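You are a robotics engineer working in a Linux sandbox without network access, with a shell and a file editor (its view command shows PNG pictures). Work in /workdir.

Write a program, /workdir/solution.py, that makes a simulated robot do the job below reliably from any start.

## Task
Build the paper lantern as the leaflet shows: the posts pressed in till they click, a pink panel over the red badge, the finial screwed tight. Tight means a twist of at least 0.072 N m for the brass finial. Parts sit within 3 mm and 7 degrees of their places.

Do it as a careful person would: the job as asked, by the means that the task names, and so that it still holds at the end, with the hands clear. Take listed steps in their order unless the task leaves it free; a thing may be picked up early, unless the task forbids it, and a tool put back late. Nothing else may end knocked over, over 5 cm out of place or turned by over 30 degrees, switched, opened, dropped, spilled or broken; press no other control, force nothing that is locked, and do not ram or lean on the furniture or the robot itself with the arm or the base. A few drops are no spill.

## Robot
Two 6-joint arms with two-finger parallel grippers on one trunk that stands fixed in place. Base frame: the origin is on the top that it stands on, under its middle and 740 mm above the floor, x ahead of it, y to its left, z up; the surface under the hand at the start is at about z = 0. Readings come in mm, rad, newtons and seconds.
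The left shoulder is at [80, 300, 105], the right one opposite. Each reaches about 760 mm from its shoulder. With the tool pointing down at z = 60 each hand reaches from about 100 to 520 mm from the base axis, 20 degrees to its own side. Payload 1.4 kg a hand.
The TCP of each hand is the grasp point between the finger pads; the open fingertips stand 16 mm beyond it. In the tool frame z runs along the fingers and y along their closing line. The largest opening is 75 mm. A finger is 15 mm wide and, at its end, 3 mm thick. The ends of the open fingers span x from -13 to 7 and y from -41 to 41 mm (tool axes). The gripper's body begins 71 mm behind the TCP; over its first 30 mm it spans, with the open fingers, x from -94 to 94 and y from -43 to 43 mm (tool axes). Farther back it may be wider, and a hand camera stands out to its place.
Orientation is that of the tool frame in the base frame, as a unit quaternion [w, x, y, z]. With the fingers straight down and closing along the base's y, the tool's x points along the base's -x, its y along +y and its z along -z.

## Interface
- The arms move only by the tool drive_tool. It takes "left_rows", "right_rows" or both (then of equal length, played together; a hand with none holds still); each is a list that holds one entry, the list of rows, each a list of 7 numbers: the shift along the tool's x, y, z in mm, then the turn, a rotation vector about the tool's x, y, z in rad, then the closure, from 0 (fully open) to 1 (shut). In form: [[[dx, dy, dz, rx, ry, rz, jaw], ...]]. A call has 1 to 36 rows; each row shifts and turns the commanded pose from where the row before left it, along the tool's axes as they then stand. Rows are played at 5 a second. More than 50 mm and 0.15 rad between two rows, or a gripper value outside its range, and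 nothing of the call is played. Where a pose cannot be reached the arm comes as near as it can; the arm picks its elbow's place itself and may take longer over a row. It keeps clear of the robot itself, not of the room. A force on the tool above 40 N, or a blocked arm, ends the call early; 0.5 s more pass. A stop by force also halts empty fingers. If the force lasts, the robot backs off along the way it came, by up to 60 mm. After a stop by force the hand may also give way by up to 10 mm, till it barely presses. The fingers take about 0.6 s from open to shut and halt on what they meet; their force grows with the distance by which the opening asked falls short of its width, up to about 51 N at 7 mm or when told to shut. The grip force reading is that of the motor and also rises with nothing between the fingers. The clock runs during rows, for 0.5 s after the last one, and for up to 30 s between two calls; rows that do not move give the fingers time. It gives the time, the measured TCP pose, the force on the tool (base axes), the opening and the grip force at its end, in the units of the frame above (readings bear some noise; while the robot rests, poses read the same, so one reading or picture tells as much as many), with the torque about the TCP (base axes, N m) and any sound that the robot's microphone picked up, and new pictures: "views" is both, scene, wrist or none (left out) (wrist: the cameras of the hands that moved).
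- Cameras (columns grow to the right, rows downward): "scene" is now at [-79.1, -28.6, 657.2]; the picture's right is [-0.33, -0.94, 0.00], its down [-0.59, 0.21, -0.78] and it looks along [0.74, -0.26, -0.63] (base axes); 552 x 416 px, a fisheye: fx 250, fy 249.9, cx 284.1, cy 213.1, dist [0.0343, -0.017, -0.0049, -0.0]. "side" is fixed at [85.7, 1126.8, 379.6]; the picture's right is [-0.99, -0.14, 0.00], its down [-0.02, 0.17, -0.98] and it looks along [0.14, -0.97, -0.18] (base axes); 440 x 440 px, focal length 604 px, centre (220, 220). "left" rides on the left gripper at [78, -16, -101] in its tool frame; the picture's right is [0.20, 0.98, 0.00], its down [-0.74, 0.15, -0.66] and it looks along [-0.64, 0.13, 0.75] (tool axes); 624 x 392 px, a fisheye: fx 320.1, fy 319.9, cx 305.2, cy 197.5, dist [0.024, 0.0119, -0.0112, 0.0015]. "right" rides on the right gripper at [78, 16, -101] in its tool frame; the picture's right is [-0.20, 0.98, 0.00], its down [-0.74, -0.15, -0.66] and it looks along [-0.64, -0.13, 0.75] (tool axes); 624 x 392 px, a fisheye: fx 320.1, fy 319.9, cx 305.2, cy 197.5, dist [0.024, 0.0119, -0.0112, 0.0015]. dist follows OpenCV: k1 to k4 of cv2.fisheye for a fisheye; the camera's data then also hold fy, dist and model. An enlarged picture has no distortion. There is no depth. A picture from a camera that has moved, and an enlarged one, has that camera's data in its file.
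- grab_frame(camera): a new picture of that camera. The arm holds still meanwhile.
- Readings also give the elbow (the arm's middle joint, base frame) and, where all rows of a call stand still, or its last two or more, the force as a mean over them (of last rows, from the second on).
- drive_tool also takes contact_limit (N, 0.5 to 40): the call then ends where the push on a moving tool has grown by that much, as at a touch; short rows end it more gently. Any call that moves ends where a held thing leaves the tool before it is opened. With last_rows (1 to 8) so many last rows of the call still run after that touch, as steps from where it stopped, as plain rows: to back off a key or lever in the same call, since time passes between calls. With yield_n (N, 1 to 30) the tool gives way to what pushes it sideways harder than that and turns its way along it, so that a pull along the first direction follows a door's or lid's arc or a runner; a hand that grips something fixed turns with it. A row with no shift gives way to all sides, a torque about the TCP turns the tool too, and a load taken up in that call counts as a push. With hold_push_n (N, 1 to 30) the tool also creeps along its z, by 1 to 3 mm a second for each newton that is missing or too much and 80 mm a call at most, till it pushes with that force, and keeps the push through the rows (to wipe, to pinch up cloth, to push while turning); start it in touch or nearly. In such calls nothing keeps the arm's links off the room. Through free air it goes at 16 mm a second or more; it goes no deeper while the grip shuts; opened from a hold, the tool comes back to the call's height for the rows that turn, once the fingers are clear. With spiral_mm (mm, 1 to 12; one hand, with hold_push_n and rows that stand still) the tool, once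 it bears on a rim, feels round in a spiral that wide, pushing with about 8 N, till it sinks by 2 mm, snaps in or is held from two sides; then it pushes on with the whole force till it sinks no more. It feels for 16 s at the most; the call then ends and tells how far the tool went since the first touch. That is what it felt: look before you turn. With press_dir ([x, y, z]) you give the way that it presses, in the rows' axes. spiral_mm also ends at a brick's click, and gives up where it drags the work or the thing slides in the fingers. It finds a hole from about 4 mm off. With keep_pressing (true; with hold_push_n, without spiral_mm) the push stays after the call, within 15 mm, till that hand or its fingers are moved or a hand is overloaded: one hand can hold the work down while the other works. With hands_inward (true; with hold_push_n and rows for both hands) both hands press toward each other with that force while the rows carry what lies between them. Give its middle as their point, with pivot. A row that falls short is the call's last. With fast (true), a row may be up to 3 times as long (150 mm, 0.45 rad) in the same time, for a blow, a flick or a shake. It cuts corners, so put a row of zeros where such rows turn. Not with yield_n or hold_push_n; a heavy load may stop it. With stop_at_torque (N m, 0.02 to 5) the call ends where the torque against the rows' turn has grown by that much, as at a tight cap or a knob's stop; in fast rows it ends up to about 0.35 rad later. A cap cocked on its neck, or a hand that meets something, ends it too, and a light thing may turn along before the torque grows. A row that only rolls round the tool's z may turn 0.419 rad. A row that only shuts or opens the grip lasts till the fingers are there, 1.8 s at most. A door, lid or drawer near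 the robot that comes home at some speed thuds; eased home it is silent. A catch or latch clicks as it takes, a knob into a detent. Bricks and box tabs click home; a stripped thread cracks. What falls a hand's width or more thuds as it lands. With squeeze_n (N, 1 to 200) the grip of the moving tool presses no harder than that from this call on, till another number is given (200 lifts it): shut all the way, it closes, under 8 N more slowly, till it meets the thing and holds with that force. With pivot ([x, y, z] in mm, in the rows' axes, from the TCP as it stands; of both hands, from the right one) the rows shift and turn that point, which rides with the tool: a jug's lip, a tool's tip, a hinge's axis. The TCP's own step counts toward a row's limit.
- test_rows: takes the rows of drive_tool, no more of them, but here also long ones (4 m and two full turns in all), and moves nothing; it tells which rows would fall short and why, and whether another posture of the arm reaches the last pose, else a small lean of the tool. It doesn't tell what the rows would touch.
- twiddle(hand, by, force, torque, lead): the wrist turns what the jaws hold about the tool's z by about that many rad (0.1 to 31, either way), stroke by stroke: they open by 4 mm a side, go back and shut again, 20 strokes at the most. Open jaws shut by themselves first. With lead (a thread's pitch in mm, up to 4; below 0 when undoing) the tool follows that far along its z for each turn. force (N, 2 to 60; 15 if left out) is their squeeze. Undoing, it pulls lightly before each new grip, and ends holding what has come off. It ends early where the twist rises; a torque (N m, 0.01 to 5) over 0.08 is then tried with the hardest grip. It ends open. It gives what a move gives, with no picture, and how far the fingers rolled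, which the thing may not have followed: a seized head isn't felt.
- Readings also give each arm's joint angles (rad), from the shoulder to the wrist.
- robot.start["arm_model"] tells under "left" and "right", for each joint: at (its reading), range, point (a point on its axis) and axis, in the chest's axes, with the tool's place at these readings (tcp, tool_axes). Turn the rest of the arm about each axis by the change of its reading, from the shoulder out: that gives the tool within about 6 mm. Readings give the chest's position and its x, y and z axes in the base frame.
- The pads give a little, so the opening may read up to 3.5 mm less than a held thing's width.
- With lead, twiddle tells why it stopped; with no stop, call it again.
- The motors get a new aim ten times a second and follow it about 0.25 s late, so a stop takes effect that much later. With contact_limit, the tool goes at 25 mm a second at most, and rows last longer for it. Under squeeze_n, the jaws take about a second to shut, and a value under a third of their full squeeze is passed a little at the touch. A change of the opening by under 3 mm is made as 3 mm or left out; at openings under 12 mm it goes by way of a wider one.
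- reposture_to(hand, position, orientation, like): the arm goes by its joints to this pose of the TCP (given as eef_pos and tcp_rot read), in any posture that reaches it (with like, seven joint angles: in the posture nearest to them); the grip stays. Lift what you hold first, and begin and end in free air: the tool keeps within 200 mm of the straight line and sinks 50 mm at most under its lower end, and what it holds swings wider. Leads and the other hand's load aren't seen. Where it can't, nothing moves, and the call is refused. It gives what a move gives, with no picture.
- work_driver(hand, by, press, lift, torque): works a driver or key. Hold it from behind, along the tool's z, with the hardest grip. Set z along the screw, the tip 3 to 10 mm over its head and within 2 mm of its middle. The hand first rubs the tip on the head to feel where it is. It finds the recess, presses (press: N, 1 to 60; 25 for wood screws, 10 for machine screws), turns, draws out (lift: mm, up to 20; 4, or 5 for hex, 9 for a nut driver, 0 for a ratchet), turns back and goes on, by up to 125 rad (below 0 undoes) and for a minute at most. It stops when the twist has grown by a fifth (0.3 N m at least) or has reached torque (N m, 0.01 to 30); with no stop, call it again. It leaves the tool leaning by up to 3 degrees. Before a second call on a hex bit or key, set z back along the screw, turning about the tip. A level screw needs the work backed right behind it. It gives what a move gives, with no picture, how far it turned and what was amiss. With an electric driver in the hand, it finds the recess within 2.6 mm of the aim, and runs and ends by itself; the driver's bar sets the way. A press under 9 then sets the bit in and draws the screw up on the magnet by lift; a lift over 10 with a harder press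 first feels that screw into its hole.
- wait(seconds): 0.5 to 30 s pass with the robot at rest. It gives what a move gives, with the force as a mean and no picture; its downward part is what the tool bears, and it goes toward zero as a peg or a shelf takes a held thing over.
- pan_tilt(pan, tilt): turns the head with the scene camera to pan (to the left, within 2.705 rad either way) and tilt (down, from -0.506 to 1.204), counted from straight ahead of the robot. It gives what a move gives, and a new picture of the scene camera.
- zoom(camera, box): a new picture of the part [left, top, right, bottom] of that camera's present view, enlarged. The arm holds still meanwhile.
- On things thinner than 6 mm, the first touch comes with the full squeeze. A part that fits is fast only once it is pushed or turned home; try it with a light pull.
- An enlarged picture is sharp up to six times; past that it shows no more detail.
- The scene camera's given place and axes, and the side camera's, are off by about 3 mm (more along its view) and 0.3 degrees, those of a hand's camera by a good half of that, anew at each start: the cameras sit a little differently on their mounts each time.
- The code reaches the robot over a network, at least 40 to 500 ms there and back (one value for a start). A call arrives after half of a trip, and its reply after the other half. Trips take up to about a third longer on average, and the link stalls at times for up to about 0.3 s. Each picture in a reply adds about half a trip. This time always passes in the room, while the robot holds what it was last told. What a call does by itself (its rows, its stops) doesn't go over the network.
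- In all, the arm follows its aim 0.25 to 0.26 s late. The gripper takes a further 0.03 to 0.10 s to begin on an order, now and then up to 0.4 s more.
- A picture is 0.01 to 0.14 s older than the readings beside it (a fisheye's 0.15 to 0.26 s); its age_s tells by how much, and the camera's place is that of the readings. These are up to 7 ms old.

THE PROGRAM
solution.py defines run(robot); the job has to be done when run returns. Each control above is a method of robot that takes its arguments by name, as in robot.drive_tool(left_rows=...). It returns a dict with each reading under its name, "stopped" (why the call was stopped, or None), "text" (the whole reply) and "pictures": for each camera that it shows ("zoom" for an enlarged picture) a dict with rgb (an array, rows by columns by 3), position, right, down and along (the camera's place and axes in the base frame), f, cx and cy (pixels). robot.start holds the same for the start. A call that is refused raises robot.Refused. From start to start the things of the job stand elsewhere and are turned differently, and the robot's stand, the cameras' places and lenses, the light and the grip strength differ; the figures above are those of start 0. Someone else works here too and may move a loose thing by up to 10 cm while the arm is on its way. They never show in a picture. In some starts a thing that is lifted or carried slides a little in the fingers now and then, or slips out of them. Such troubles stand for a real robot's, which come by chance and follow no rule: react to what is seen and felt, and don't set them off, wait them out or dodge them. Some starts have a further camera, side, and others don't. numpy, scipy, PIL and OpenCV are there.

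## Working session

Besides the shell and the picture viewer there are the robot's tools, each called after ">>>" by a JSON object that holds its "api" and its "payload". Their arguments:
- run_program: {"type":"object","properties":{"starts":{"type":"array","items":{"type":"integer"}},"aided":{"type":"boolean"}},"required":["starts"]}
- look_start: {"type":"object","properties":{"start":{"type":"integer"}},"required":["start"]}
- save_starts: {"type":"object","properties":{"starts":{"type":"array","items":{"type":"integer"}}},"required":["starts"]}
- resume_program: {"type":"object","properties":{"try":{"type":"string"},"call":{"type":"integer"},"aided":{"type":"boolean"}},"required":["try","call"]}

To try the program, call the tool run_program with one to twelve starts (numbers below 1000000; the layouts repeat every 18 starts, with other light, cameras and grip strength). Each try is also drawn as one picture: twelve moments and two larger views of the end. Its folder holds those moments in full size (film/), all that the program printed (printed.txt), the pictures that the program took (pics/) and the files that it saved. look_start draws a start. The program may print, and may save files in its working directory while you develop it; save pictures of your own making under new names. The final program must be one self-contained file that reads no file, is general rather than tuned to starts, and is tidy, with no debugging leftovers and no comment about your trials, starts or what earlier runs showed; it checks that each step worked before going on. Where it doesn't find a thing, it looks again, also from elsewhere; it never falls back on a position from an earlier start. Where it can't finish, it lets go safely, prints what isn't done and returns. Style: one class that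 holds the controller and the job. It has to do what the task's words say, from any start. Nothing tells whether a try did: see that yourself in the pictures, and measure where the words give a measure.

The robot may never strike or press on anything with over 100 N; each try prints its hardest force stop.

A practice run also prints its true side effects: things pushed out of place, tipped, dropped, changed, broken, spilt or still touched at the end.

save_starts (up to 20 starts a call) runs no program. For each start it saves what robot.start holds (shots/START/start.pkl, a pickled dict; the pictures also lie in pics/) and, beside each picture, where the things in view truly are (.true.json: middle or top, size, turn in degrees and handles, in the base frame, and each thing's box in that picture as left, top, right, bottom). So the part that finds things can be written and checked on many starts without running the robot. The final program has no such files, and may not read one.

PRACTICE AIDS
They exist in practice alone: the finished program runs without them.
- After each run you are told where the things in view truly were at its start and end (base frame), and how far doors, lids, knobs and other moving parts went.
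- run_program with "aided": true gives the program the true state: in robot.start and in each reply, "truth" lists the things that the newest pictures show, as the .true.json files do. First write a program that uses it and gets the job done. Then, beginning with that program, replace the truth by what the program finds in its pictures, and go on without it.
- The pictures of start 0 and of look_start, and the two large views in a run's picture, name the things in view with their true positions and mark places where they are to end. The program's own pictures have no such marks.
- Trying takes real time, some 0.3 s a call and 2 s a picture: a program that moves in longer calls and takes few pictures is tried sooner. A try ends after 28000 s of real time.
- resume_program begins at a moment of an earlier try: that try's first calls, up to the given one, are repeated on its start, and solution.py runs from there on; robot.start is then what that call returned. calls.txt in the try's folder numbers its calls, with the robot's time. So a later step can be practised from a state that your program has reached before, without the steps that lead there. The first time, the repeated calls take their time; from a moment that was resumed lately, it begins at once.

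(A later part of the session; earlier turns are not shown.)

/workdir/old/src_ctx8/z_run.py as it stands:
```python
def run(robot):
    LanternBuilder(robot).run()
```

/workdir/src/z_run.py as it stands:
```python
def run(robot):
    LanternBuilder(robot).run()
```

View /workdir/runs/031_start117/film.png

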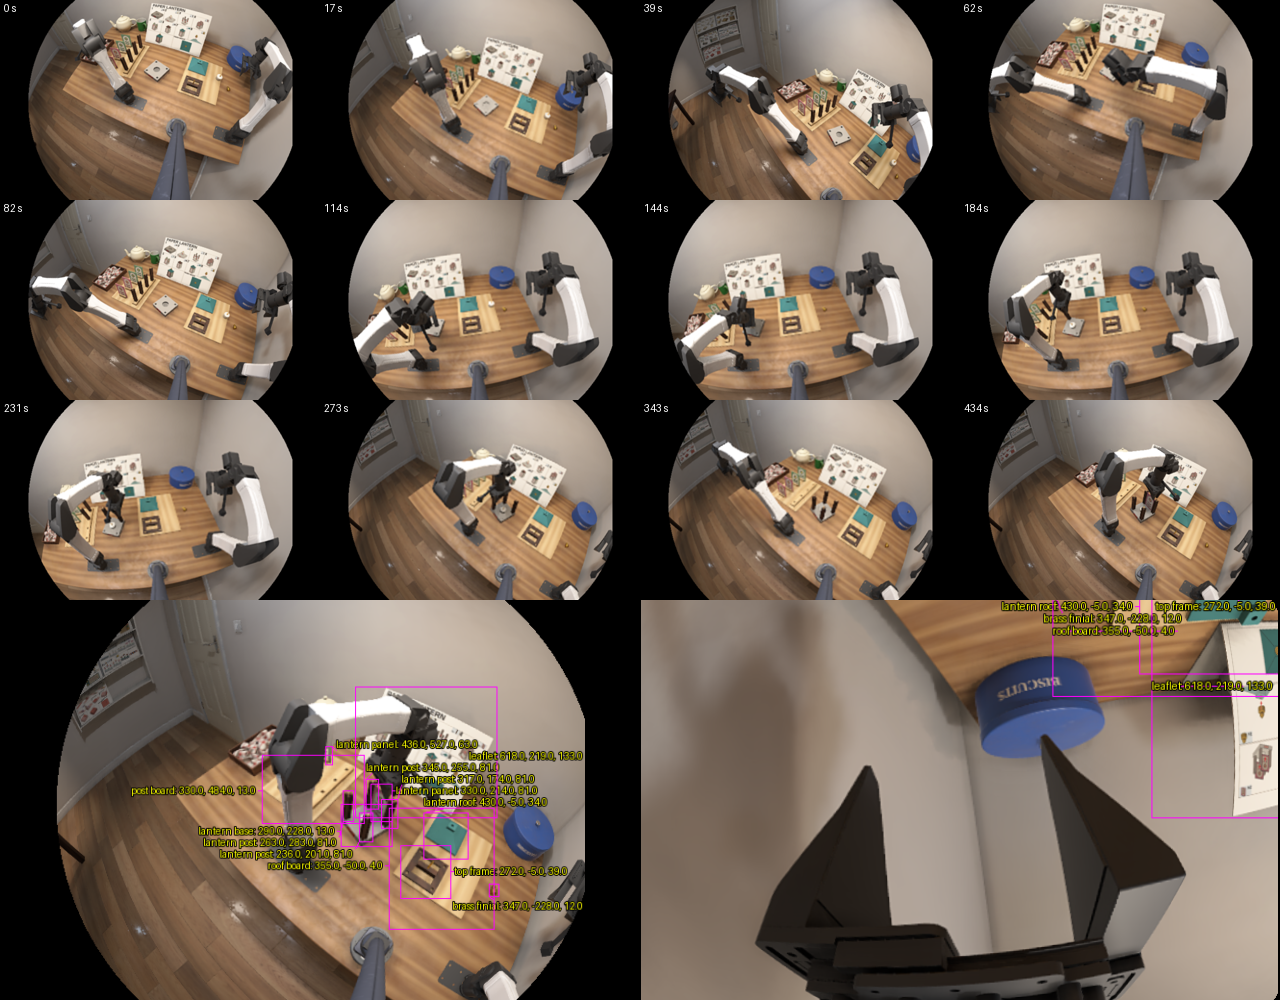

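```bash
cd /workdir && ls && wc -l src/*.py && cat build.sh
```

```text
arm0.py
build.sh
c1.py
c2.py
c3.py
c4.py
c5.py
c6.py
c7.py
c8.py
dev.py
devlib.py
ex1.py
ex10.py
ex11.py
ex2.py
ex3.py
ex4.py
ex5.py
ex6.py
ex7.py
ex8.py
ex9.py
full.py
lib0.py
m1.py
mk.py
mont.py
old
p1.py
p2.py
p3.py
pics
rs.sh
runs
shots
solution.py
src
start0
t10.py
t11.py
t12.py
t13.py
t14.py
t15.py
t16.py
t17.py
t18.py
t19.py
t20.py
t21.py
t22.py
t23.py
t24.py
t25.py
t26.py
t27.py
t28.py
t29.py
t3.py
t30.py
t31.py
t4.py
t5.py
t6.py
t7.py
t8.py
t9.py
tmp
vis.py
   103 src/a_geometry.py
   122 src/b_arm.py
   225 src/c_parts.py
   246 src/d_vision.py
   177 src/e_core.py
   111 src/f_see.py
   187 src/g_move.py
    69 src/h_plan.py
    69 src/i_hand.py
   242 src/j_place.py
   222 src/k_find.py
   233 src/l_finial.py
    91 src/m_job.py
     2 src/z_run.py
  2099 total
#!/bin/bash
# build.sh [dev-tail]  : concatenates the sources
cd /workdir
python - "$@" <<'PY'
import glob,sys
s=''
for f in sorted(glob.glob('src/[a-y]_*.py')):
    t=open(f).read().strip('\n')
    s+=('' if not s else '\n\n' if t.startswith(' ') else '\n\n\n')+t
for f in (['devlib.py']+sys.argv[1:] if sys.argv[1:] else ['src/z_run.py']):s+='\n\n\n'+open(f).read().strip('\n')
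open('solution.py','w').write(s+'\n');compile(s,'solution.py','exec')
PY
```

```bash
cd /workdir && cat src/a_*.py src/b_*.py src/c_*.py
```

```text
"""Builds the paper lantern of the leaflet with two soft arms.

Lengths are in mm, angles in rad, poses are 4x4 matrices. The parts are found by
fitting their outlines to the pictures. One Kalman filter holds the parts' poses
together with the errors of the arms and the cameras.
"""
from types import SimpleNamespace as Record

import cv2
import numpy as np
from scipy.sparse.csgraph import dijkstra
from scipy.spatial import ConvexHull
from scipy.spatial.transform import Rotation

DEG = np.pi / 180
UP = np.array([0., 0., 1.])
CORNERS = [(1, 1), (-1, 1), (-1, -1), (1, -1)]


# ---------------------------------------------------------------- poses

def pose(place=(0, 0, 0), turn=(0, 0, 0)):
    """The pose with this place and this rotation vector."""
    T = np.eye(4)
    T[:3, :3] = cv2.Rodrigues(np.array(turn, float))[0]
    T[:3, 3] = place
    return T


def spin(axis, angle):
    """Turns about the x, y or z axis (0, 1, 2), for any array of angles."""
    i, j = (axis + 1) % 3, (axis + 2) % 3
    T = np.zeros(np.shape(angle) + (4, 4))
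    T[..., axis, axis] = T[..., 3, 3] = 1
    T[..., i, i] = T[..., j, j] = np.cos(angle)
    T[..., j, i] = np.sin(angle)
    T[..., i, j] = -np.sin(angle)
    return T


def turns(count):
    """So many equal turns about z."""
    return spin(2, np.arange(count) * 2 * np.pi / count)


def raised(height):
    return pose((0, 0, height))


def inv(T):
    return np.linalg.inv(T)


def apply(T, points):
    return np.asarray(points, float) @ np.swapaxes(T[..., :3, :3], -1, -2) + (
        T[..., None, :3, 3] if T.ndim > 2 else T[:3, 3])


def nudge(x):
    return pose(x[:3], x[3:])


def gap(A, B):
    """The shift and rotation vector that lead from A to B, in A's axes."""
    D = inv(A) @ B
    return np.r_[D[:3, 3], Rotation.from_matrix(D[:3, :3]).as_rotvec()]


def adjoint(T):
    """Takes a small nudge in T's axes to a twist about the origin of T's parent."""
    R = T[:3, :3]
    return np.block([[R, np.cross(T[:3, 3], R.T).T], [np.zeros((3, 3)), R]])


def between(A, B, share):
    return A @ nudge(gap(A, B) * share)


def length(v):
    return np.linalg.norm(v, axis=-1)


def unit(v):
    return v / np.maximum(length(v), 1e-9)[..., None]


def heading(T):
    return np.arctan2(T[1, 0], T[0, 0])


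def lean(T):
    return np.arccos(np.clip(T[2, 2], -1, 1))


def wrap(angle, period=2 * np.pi):
    return (angle + period / 2) % period - period / 2


def tool_turn(azimuth, tilt):
    """Fingers closing level, pointing down and tilted toward the azimuth."""
    return spin(2, azimuth) @ spin(1, np.pi - tilt)


# ---------------------------------------------------------------- the arms

ARM_FOOT = {'left': pose((60, 300, 0)), 'right': pose((60, -300, 0))}
CHAIN = [(2, raised(0)), (1, pose((20, 0, 105))), (1, raised(264)),
         (1, pose((-60, 0, 245))), (0, raised(74)), (2, raised(0))]
FLANGE_TO_TCP = pose((44, 0, 166.25))
JOINT_LOW = np.array([-2.3, -1.5, 0.4, -1.53, -1.45, -2.05])
JOINT_HIGH = np.array([2.3, 2.0, 3.0, 1.53, 1.45, 2.05])
LINK_WEIGHTS = [(1, 1.47, (0, 0, 132)), (2, .98, (-54, 0, 121)), (3, .47, (-54, 0, 58)),
                (4, .4, (0, 0, 3)), (5, .75, (0, 0, 70))]
JOINT_PLAY = np.array([2.8, 0, 0, 0, 1.5, .7]) * 1e-3
JOINT_SAG = np.array([0, .55, 1.8, 4.5, 18, 0]) * 1e-3      # rad per N m
JOINT_LAG = np.array([4, 8, 8.5, 8, 8, 6]) * 1e-3           # what friction takes of a command
SLACK = np.array([1.6, .7, .7, .9, 1., .8]) * 1e-3          # what stays unknown after a move
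JOINT_STIFFNESS = np.array([60, 60, 60, 10, 10, 10])        # N m per rad
LENS = {'left': np.array([78., -16, -101]), 'right': np.array([78., 16, -101])}


def links(foot, q):
    """The frames of the six links and of the tool, for any array of postures."""
    T, frames = foot, []
    for k, (axis, offset) in enumerate(CHAIN):
        T = T @ offset @ spin(axis, q[..., k])
        frames.append(T)
    return frames + [T @ FLANGE_TO_TCP]


def tool_at(foot, q):
    return links(foot, q)[-1]


def joints_for(foot, T):
    """The posture for each tool pose, NaN where it is out of reach."""
    T = inv(foot) @ T
    wrist = (T @ inv(FLANGE_TO_TCP))[..., :3, 3]
    swing = np.arctan2(wrist[..., 1], wrist[..., 0])
    R = spin(2, -swing) @ T
    across = -np.arcsin(np.clip(R[..., 1, 2], -1, 1))
    pitch = wrap(np.arctan2(R[..., 0, 2], R[..., 2, 2]) - 2) + 2
    R = spin(0, -across) @ spin(1, -pitch) @ R
    out = length(wrist[..., :2]) - 20 - 74 * np.sin(pitch)
    high = wrist[..., 2] - 105 - 74 * np.cos(pitch)
    upper, lower = 264, np.hypot(245, 60)
    cosine = (out ** 2 + high ** 2 - upper ** 2 - lower ** 2) / (2 * upper * lower)
    bend = np.arccos(np.where(abs(cosine) < 1, cosine, np.nan))
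    shoulder = np.arctan2(out, high) - np.arctan2(
        lower * np.sin(bend), upper + lower * np.cos(bend))
    elbow = bend + np.arctan2(60, 245)
    return np.stack([swing, shoulder, elbow, pitch - shoulder - elbow, across,
                     np.arctan2(R[..., 1, 0], R[..., 0, 0])], -1)


def joint_room(q):
    """How far each posture is from the nearest joint limit."""
    return np.nan_to_num(np.minimum(q - JOINT_LOW, JOINT_HIGH - q).min(-1), nan=-1)


def joint_twists(foot, q):
    """For each joint, the twist (as in adjoint) that its turn gives the tool."""
    return np.array([adjoint(T)[:, 3 + axis] for T, (axis, _) in zip(links(foot, q), CHAIN)]).T


def weight_torques(q):
    """The torque in N m that the arm's own weight puts on each joint."""
    frames = links(np.eye(4), q)
    torques, mass, moment = np.zeros(np.shape(q)), 0, 0
    for k, kilos, middle in LINK_WEIGHTS[::-1]:
        T = frames[k]
        mass += kilos
        moment = moment + kilos * (T[..., :3, :3] @ middle + T[..., :3, 3])
        torque = np.cross(moment - mass * T[..., :3, 3], -9.81e-3 * UP)
        torques[..., k] = (torque * T[..., :3, CHAIN[k][0]]).sum(-1)
    return torques


LINK_BALLS = [
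    np.array([(0, 0, 45, 55), (20, 0, 105, 58)]),
    np.linspace((0, 0, 50, 40), (0, 0, 264, 46), 6),
    np.r_[[(x, y, 0, 42) for x in (0, -45) for y in (-22, 22)],
          np.linspace((-55, 0, 25, 50), (-60, 0, 200, 36), 6), [(-60, 0, 245, 44)]],
    np.array([(-25, 0, 35, 38), (-62, 0, 74, 36), (-25, 0, 74, 34)]),
    np.linspace((0, 0, 0, 34), (0, 0, 62, 33), 4),
]
HAND_BULK = np.array([(-44, 0, -60, 75), (-10, 0, -15, 50), (30, 0, -115, 25), (85, 0, -110, 38)])


def finger_outline(z):
    """From x, to x and thickness of a finger at this z of the tool."""
    stations = [-58, -45, -25, 0, 16]
    return (np.interp(z, stations, [-90, -68, -42, -15, -4]),
            np.interp(z, stations, [8, 8, 7, 6, 5]),
            np.interp(z, stations, [26, 21, 12, 6, 3]))


def hand_balls(side, opening):
    """Balls (x, y, z, radius) in the tool frame that cover the gripper."""
    balls = [(x, y, -75, 12) for x in np.linspace(-84, 0, 6) for y in np.linspace(-34, 34, 5)]
    balls += [(*(LENS[side] + (10, 0, -10)), 19)]
    balls += list(np.linspace((-5, 0, -120, 8), (65, LENS[side][1], -112, 8), 5))
    for z in (14.5, 11, 7, 2, -4, -11, -19, -28, -38, -50):
        back, front, thick = finger_outline(z)
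        r = thick / 2
        for x in np.linspace(back + r, front - r, 3 + int((front - back) / 25)):
            balls += [(x, sign * (opening / 2 + r), z, r) for sign in (-1, 1)]
    return np.array(balls)


def body_balls(foot, q, hand):
    """Middles (postures, balls, 3) and radii of the balls that cover an arm."""
    frames = links(foot, np.atleast_2d(q))
    groups = list(zip(frames, LINK_BALLS)) + [(frames[-1], hand)]
    return (np.concatenate([apply(T, balls[:, :3]) for T, balls in groups], 1),
            np.concatenate([balls[:, 3] for _, balls in groups]))


def distance_to_block(points, T, half):
    excess = abs(apply(inv(T), points)) - half
    return length(np.maximum(excess, 0)) + np.minimum(excess.max(-1), 0)




# ---------------------------------------------------------------- the parts' shapes

def box(x0, x1, y0, y1, z0, z1):
    return [(x, y, z) for x in (x0, x1) for y in (y0, y1) for z in (z0, z1)]


def ring(radius, z, x=0, y=0, sides=24):
    return [(x + radius * np.cos(a), y + radius * np.sin(a), z)
            for a in np.arange(sides) * 2 * np.pi / sides]


def square(half, z, x=0, y=0):
    return [(x + half * a, y + half * b, z) for a, b in CORNERS]


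def lathe(*profile, sides=24):
    return [p for radius, z in profile for p in ring(radius, z, sides=sides)]


def fourfold(points):
    return [apply(spin(2, k * np.pi / 2), points) for k in range(4)]


def make_shape(solids, marks=(), step=1.5, glossy=False):
    """A union of convex solids, with points along its edges and its flat marks.

    Of a glossy one, only the silhouette and the marks show clearly.
    """
    planes, edges = [], []
    for k, corners in enumerate(solids):
        hull = ConvexHull(np.array(corners, float))
        planes.append(np.unique(hull.equations.round(5), axis=0))
        for i, triangle in enumerate(hull.simplices):
            for c, j in enumerate(hull.neighbors[i]):
                n1, n2 = hull.equations[i, :3], hull.equations[j, :3]
                if j > i and n1 @ n2 < 0.9999:
                    edges.append((*hull.points[np.delete(triangle, c)], n1, n2, k))
    for corners, normal in marks:
        corners = np.array(corners, float)
        edges += [(a, b, normal, normal, -1) for a, b in zip(corners, np.roll(corners, -1, 0))]
    rows = []
    for a, b, n1, n2, k in edges:
        n = max(1, round(length(b - a) / step))
        rows += [np.r_[a + (b - a) * (i + .5) / n, unit(b - a), n1, n2, k, length(b - a) / n]
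                 for i in range(n)]
    rows = np.array(rows)
    for k, faces in enumerate(planes):
        buried = (rows[:, :3] @ faces[:, :3].T + faces[:, 3]).max(1) < 0.03
        rows = rows[~(buried & (rows[:, 12] != k) & (rows[:, 12] >= 0))]
    corners = np.concatenate(solids)
    low, high = corners.min(0), corners.max(0)
    return Record(points=rows[:, :3], tangent=rows[:, 3:6], n1=rows[:, 6:9], n2=rows[:, 9:12],
                  mark=rows[:, 12] < 0, step=rows[:, 13], planes=planes, solids=solids,
                  glossy=glossy, middle=(low + high) / 2, half=(high - low) / 2)


def joined(pieces):
    """One shape from several, each with its pose."""
    def turned(field):
        return np.concatenate([getattr(shape, field) @ T[:3, :3].T for shape, T in pieces])

    points = np.concatenate([apply(T, shape.points) for shape, T in pieces])
    low, high = points.min(0), points.max(0)
    return Record(points=points, tangent=turned('tangent'), n1=turned('n1'), n2=turned('n2'),
                  mark=np.concatenate([shape.mark for shape, _ in pieces]),
                  step=np.concatenate([shape.step for shape, _ in pieces]),
                  planes=[faces @ inv(T) for shape, T in pieces for faces in shape.planes],
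                  glossy=False, middle=(low + high) / 2, half=(high - low) / 2)


def block(x, y, z0, z1, at=(0, 0)):
    """A box for keeping clear of: its pose and its half sizes."""
    return pose((*at, (z0 + z1) / 2)), np.array([x, y, (z1 - z0) / 2])


def ground(point):
    """What a part rests on at this point, as a box."""
    return block(250, 250, -20, point[2], point[:2])


def fill_with_balls(blocks):
    balls = []
    for T, half in blocks:
        pitch = np.clip(half.min(), 7, 12)
        spans = [np.linspace(-1, 1, int(np.ceil(h / pitch))) * max(h - pitch * .7, 0) for h in half]
        middles = apply(T, np.stack(np.meshgrid(*spans), -1).reshape(-1, 3))
        balls.append(np.c_[middles, np.full(len(middles), min(pitch, half.min() + 2))])
    return np.concatenate(balls)


RACK_PLACES = (-105, -35, 35, 105)


def make_kinds():
    """Each kind of part: its shape with z up from its foot, its bulk and its symmetry."""
    def kind(shape, blocks, ways, faint=0., plain=None):
        return Record(shape=shape, plain=plain or shape, blocks=blocks,
                      balls=fill_with_balls(blocks), ways=ways, faint=faint)

    column = [(x, y, z) for z, inner in ((10, 1.8), (117, 1.8), (122, 4.2))
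              for x in (inner, 9) for y in (inner, 9)]
    tenon = square(4, 0) + square(5, 1) + square(5, 10)
    pin = lathe((4, 122), (4, 126.5), (2.6, 129), sides=12)
    frame_side = [(x * a, a, z) for a in (34, 54) for x in (-1, 1) for z in (0, 8)]
    arch = [(25.7 * np.cos(a), 78 + 23.4 * np.sin(a)) for a in np.linspace(0, np.pi, 13)]
    leaf = np.array([(19.2, 34.1), (7.3, 31), (1.1, 20.8), (13.5, 23.7)])
    prints = [arch + [(-25.7, 10.6), (25.7, 10.6)]]
    prints += [leaf * [way, 1] + [0, z] for way in (-1, 1) for z in (0, 17.7)]
    kit = [box(-150, 150, -48, 192, 0, 8)]
    for x in RACK_PLACES:
        kit += [box(x - 9, x + 9, -9, 9, 22, 134), box(x + 1, x + 3, 74.5, 149.5, 26, 118)]
    eaves = fourfold([(58.5, -58.5, 4.9), (58.5, 58.5, 4.9)])
    return {
        'kit': kind(make_shape(kit, step=3), [block(150, 120, 0, 141, (0, 72))], 1),
        'base': kind(make_shape(
            [box(-56, 56, -56, 56, 0, 26)],
            [(square(5.36, 26, 43 * a, 43 * b), UP) for a, b in CORNERS] + [(ring(20.15, 26), UP)]),
            [block(56, 56, 0, 26)], 1),
        'light': kind(make_shape(
            [lathe((18, 0), (19, 1), (19, 26), (18.6, 26.8), (17.8, 27.2), sides=32),
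             lathe((2.7, 27.2), (5.1, 35.3), (.6, 47), sides=12)], step=1),
            [block(18, 18, 0, 27), block(5, 5, 27, 47)], 24),
        'post': kind(make_shape(
            fourfold(column) + [box(-4, 4, -4, 4, 10, 122), tenon, pin], step=1),
            [block(9, 9, 0, 122), block(4, 4, 122, 129)], 4,
            plain=make_shape([box(-9, 9, -9, 9, 10, 122), tenon, pin], step=2)),
        'panel': kind(make_shape(
            [box(-37.5, 37.5, -1, 1, 0, 110)],
            [([(x, y, z) for x, z in mark], (0, y, 0)) for y in (-1, 1) for mark in prints], step=2),
            [block(37.5, 1, 0, 110)], 2),
        'frame': kind(make_shape(
            fourfold(frame_side) + [box(-34, 34, -8, 8, 0, 19.4),
                                    lathe((3, 19.4), (3, 60), (1.8, 62), sides=12)],
            [(ring(4.9, 8, 43 * a, 43 * b, 16), UP) for a, b in CORNERS]),
            [block(54, 10, 0, 8, (0, y)) for y in (-44, 44)]
            + [block(10, 34, 0, 8, (x, 0)) for x in (-44, 44)]
            + [block(34, 8, 0, 19.4), block(3, 3, 19.4, 62)], 2),
        'roof': kind(make_shape(
            [square(58.5, 0) + square(58.5, 7.6) + square(14, 41), square(13.8, 40) + square(13.8, 51)],
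            [(ring(4, 51, sides=16), UP)] + [(e, unit(e.mean(0) * [1, 1, 0])) for e in eaves]),
            [block(58.5, 58.5, 0, 11), block(45, 45, 11, 21), block(30, 30, 21, 32),
             block(13.8, 13.8, 32, 51)], 4),
        'finial': kind(make_shape(
            [lathe((12, 0), (12, 12.2), (5.1, 15.2)),
             lathe((5.1, 15.2), (7, 20), (7.4, 22.6), (1.9, 30.2))],
            [(ring(3.2, 0, sides=16), -UP)], step=.8, glossy=True),
            [block(11, 11, 0, 13), block(7, 7, 13, 30)], 24, faint=.08),
    }


def looks(tints, radius, spot, stances, high, lean):
    """How a loose part is found.

    tints: the low and high ends of its colours; radius: how far these spread round a spot of
    its frame; stances: the height of that spot, a lean and headings in degrees; high and
    lean: how far it may be off these.
    """
    poses = [raised(z) @ spin(2, angle * DEG) @ spin(1, tip * DEG) @ pose(-np.array(spot))
             for z, tip, angles in stances for angle in angles]
    return Record(tints=tints, radius=radius, height=stances[0][0], stances=np.array(poses),
                  doubt=np.array([5, 5, high, lean, lean, .08]))


GREY = [(-.3, .12, .15), (1.3, .36, .42)]
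PINK = [(-1, -.6, .14), (.5, -.1, .6)]
GREEN = [(-1, .27, -.12), (.5, .58, .17)]
RED = [(-1.6, -1.4, -.2), (.6, -.2, .7)]
BROWN = [(-1.8, -.2, .1), (-.15, .16, .34)]
TEAL = [(-1.2, .58, .15), (.7, 1.2, .55)]
BRASS = [(-2.2, -.4, -1.8), (1, .3, -.24)]
LOOKS = {
    'base': looks([GREY], 50, (0, 0, 24), [(24, 0, range(-42, 46, 6))], .3, .003),
    'kit': looks([PINK, GREEN], 110, (0, 112, 80), [(80, 0, range(0, 360, 4))], .3, .003),
    'frame': looks([BROWN], 50, (0, 0, 8), [(13, 0, range(0, 180, 6))], 4, .04),
    'roof': looks([TEAL], 50, (0, 0, 20), [(25, 0, range(0, 90, 6))], 4, .03),
    'light': looks([GREY], 17, (0, 0, 20), [(24, 0, [0]), (25, 17, range(0, 360, 45))], 4, .1),
    'finial': looks([BRASS], 12, (0, 0, 11),
                    [(16, 90, range(0, 360, 15)), (15, 114, range(0, 360, 15)), (15, 0, [0])], 4, .08),
}


def holding(spots, sides, tilts, opening, width, squeeze, lift, entry, within, press=0,
            leeway=((0, 0),), back=50, free=2):
    """How a kind of part is handled.

    spots: ways to grip it, best first: a height on its axis, the x and z in the tool frame
    where that point then lies, and how far over its seat it is let go; sides: from how many
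    sides; tilts: the best, least and most tilt of the tool in degrees; opening: of the jaws
    round it; width: what they then read; squeeze: in N; lift: what frees it from where it
    stands; entry: how far over its seat it first meets the lantern; within: how well it is
    aimed; press: with how many N it is set down; leeway: heights over its seat and the
    degrees it may lean there; back: how far the hand stands back before and after; free: the
    least room round the fingers.
    """
    return Record(**locals())


HOLDS = {
    'light': holding([(20, 0, 9, 1.5)], 24, (8, -8, 44), 58, 37, 20, 30, 12, 1.2, free=0),
    'post': holding([(z, 0, 0, 0) for z in (88, 98, 108)], 4, (8, -8, 56), 40, 17, 200, 28, 10, .9),
    'panel': holding([(110, -9, -12, 3), (110, -16, -25, 5), (110, -22, -37, 10), (110, -28, -48, 19)],
                     2, (20, -4, 64), 24, 2, 35, 32, 112, 1.3,
                     leeway=((20, 0), (60, 1.5), (80, 3), (97, 6), (118, 13))),
    'frame': holding([(38, 0, 3, 0)], 24, (12, -8, 48), 30, 5, 200, 25, 7, 1.2, press=3),
    'roof': holding([(46, 0, 11, 0)], 4, (16, 0, 56), 48, 27, 200, 25, 60, 1.2, press=3,
                    leeway=((14, 0), (66, 8)), back=35),
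    'finial': holding([(10.5, -2, 10, 0)], 24, (16, 16, 48), 36, 23, 25, 25, 8, .8, back=40, free=-1),
}
HOVER = 6
SEATED = [.6, .6, .8, .008, .008, .015]     # the play of a part on its seat
CANT = 9 * DEG
FEELING = [(0, 0), (0, 0), (1, 0), (-1, 0), (0, 1), (0, -1), (1.5, 1), (-1.5, -1), (1.5, -1), (-1.5, 1)]

BOARD = 8           # the top of the board that the roof lies on
ROD_TOP = 8         # over the roof
PITCH = 1           # of the rod's thread
TIGHT = .072        # N m
STEPS = [
    ('light', [raised(14)]),
    ('post', [pose((43 * a, 43 * b, 16)) for a, b in CORNERS]),
    ('pink panel', [turn @ pose((0, -43, 26)) for turn in turns(4)[::2]]),
    ('green panel', [turn @ pose((0, -43, 26)) for turn in turns(4)[1::2]]),
    ('frame', [raised(138)]),
    ('roof', [raised(141)]),
]
```

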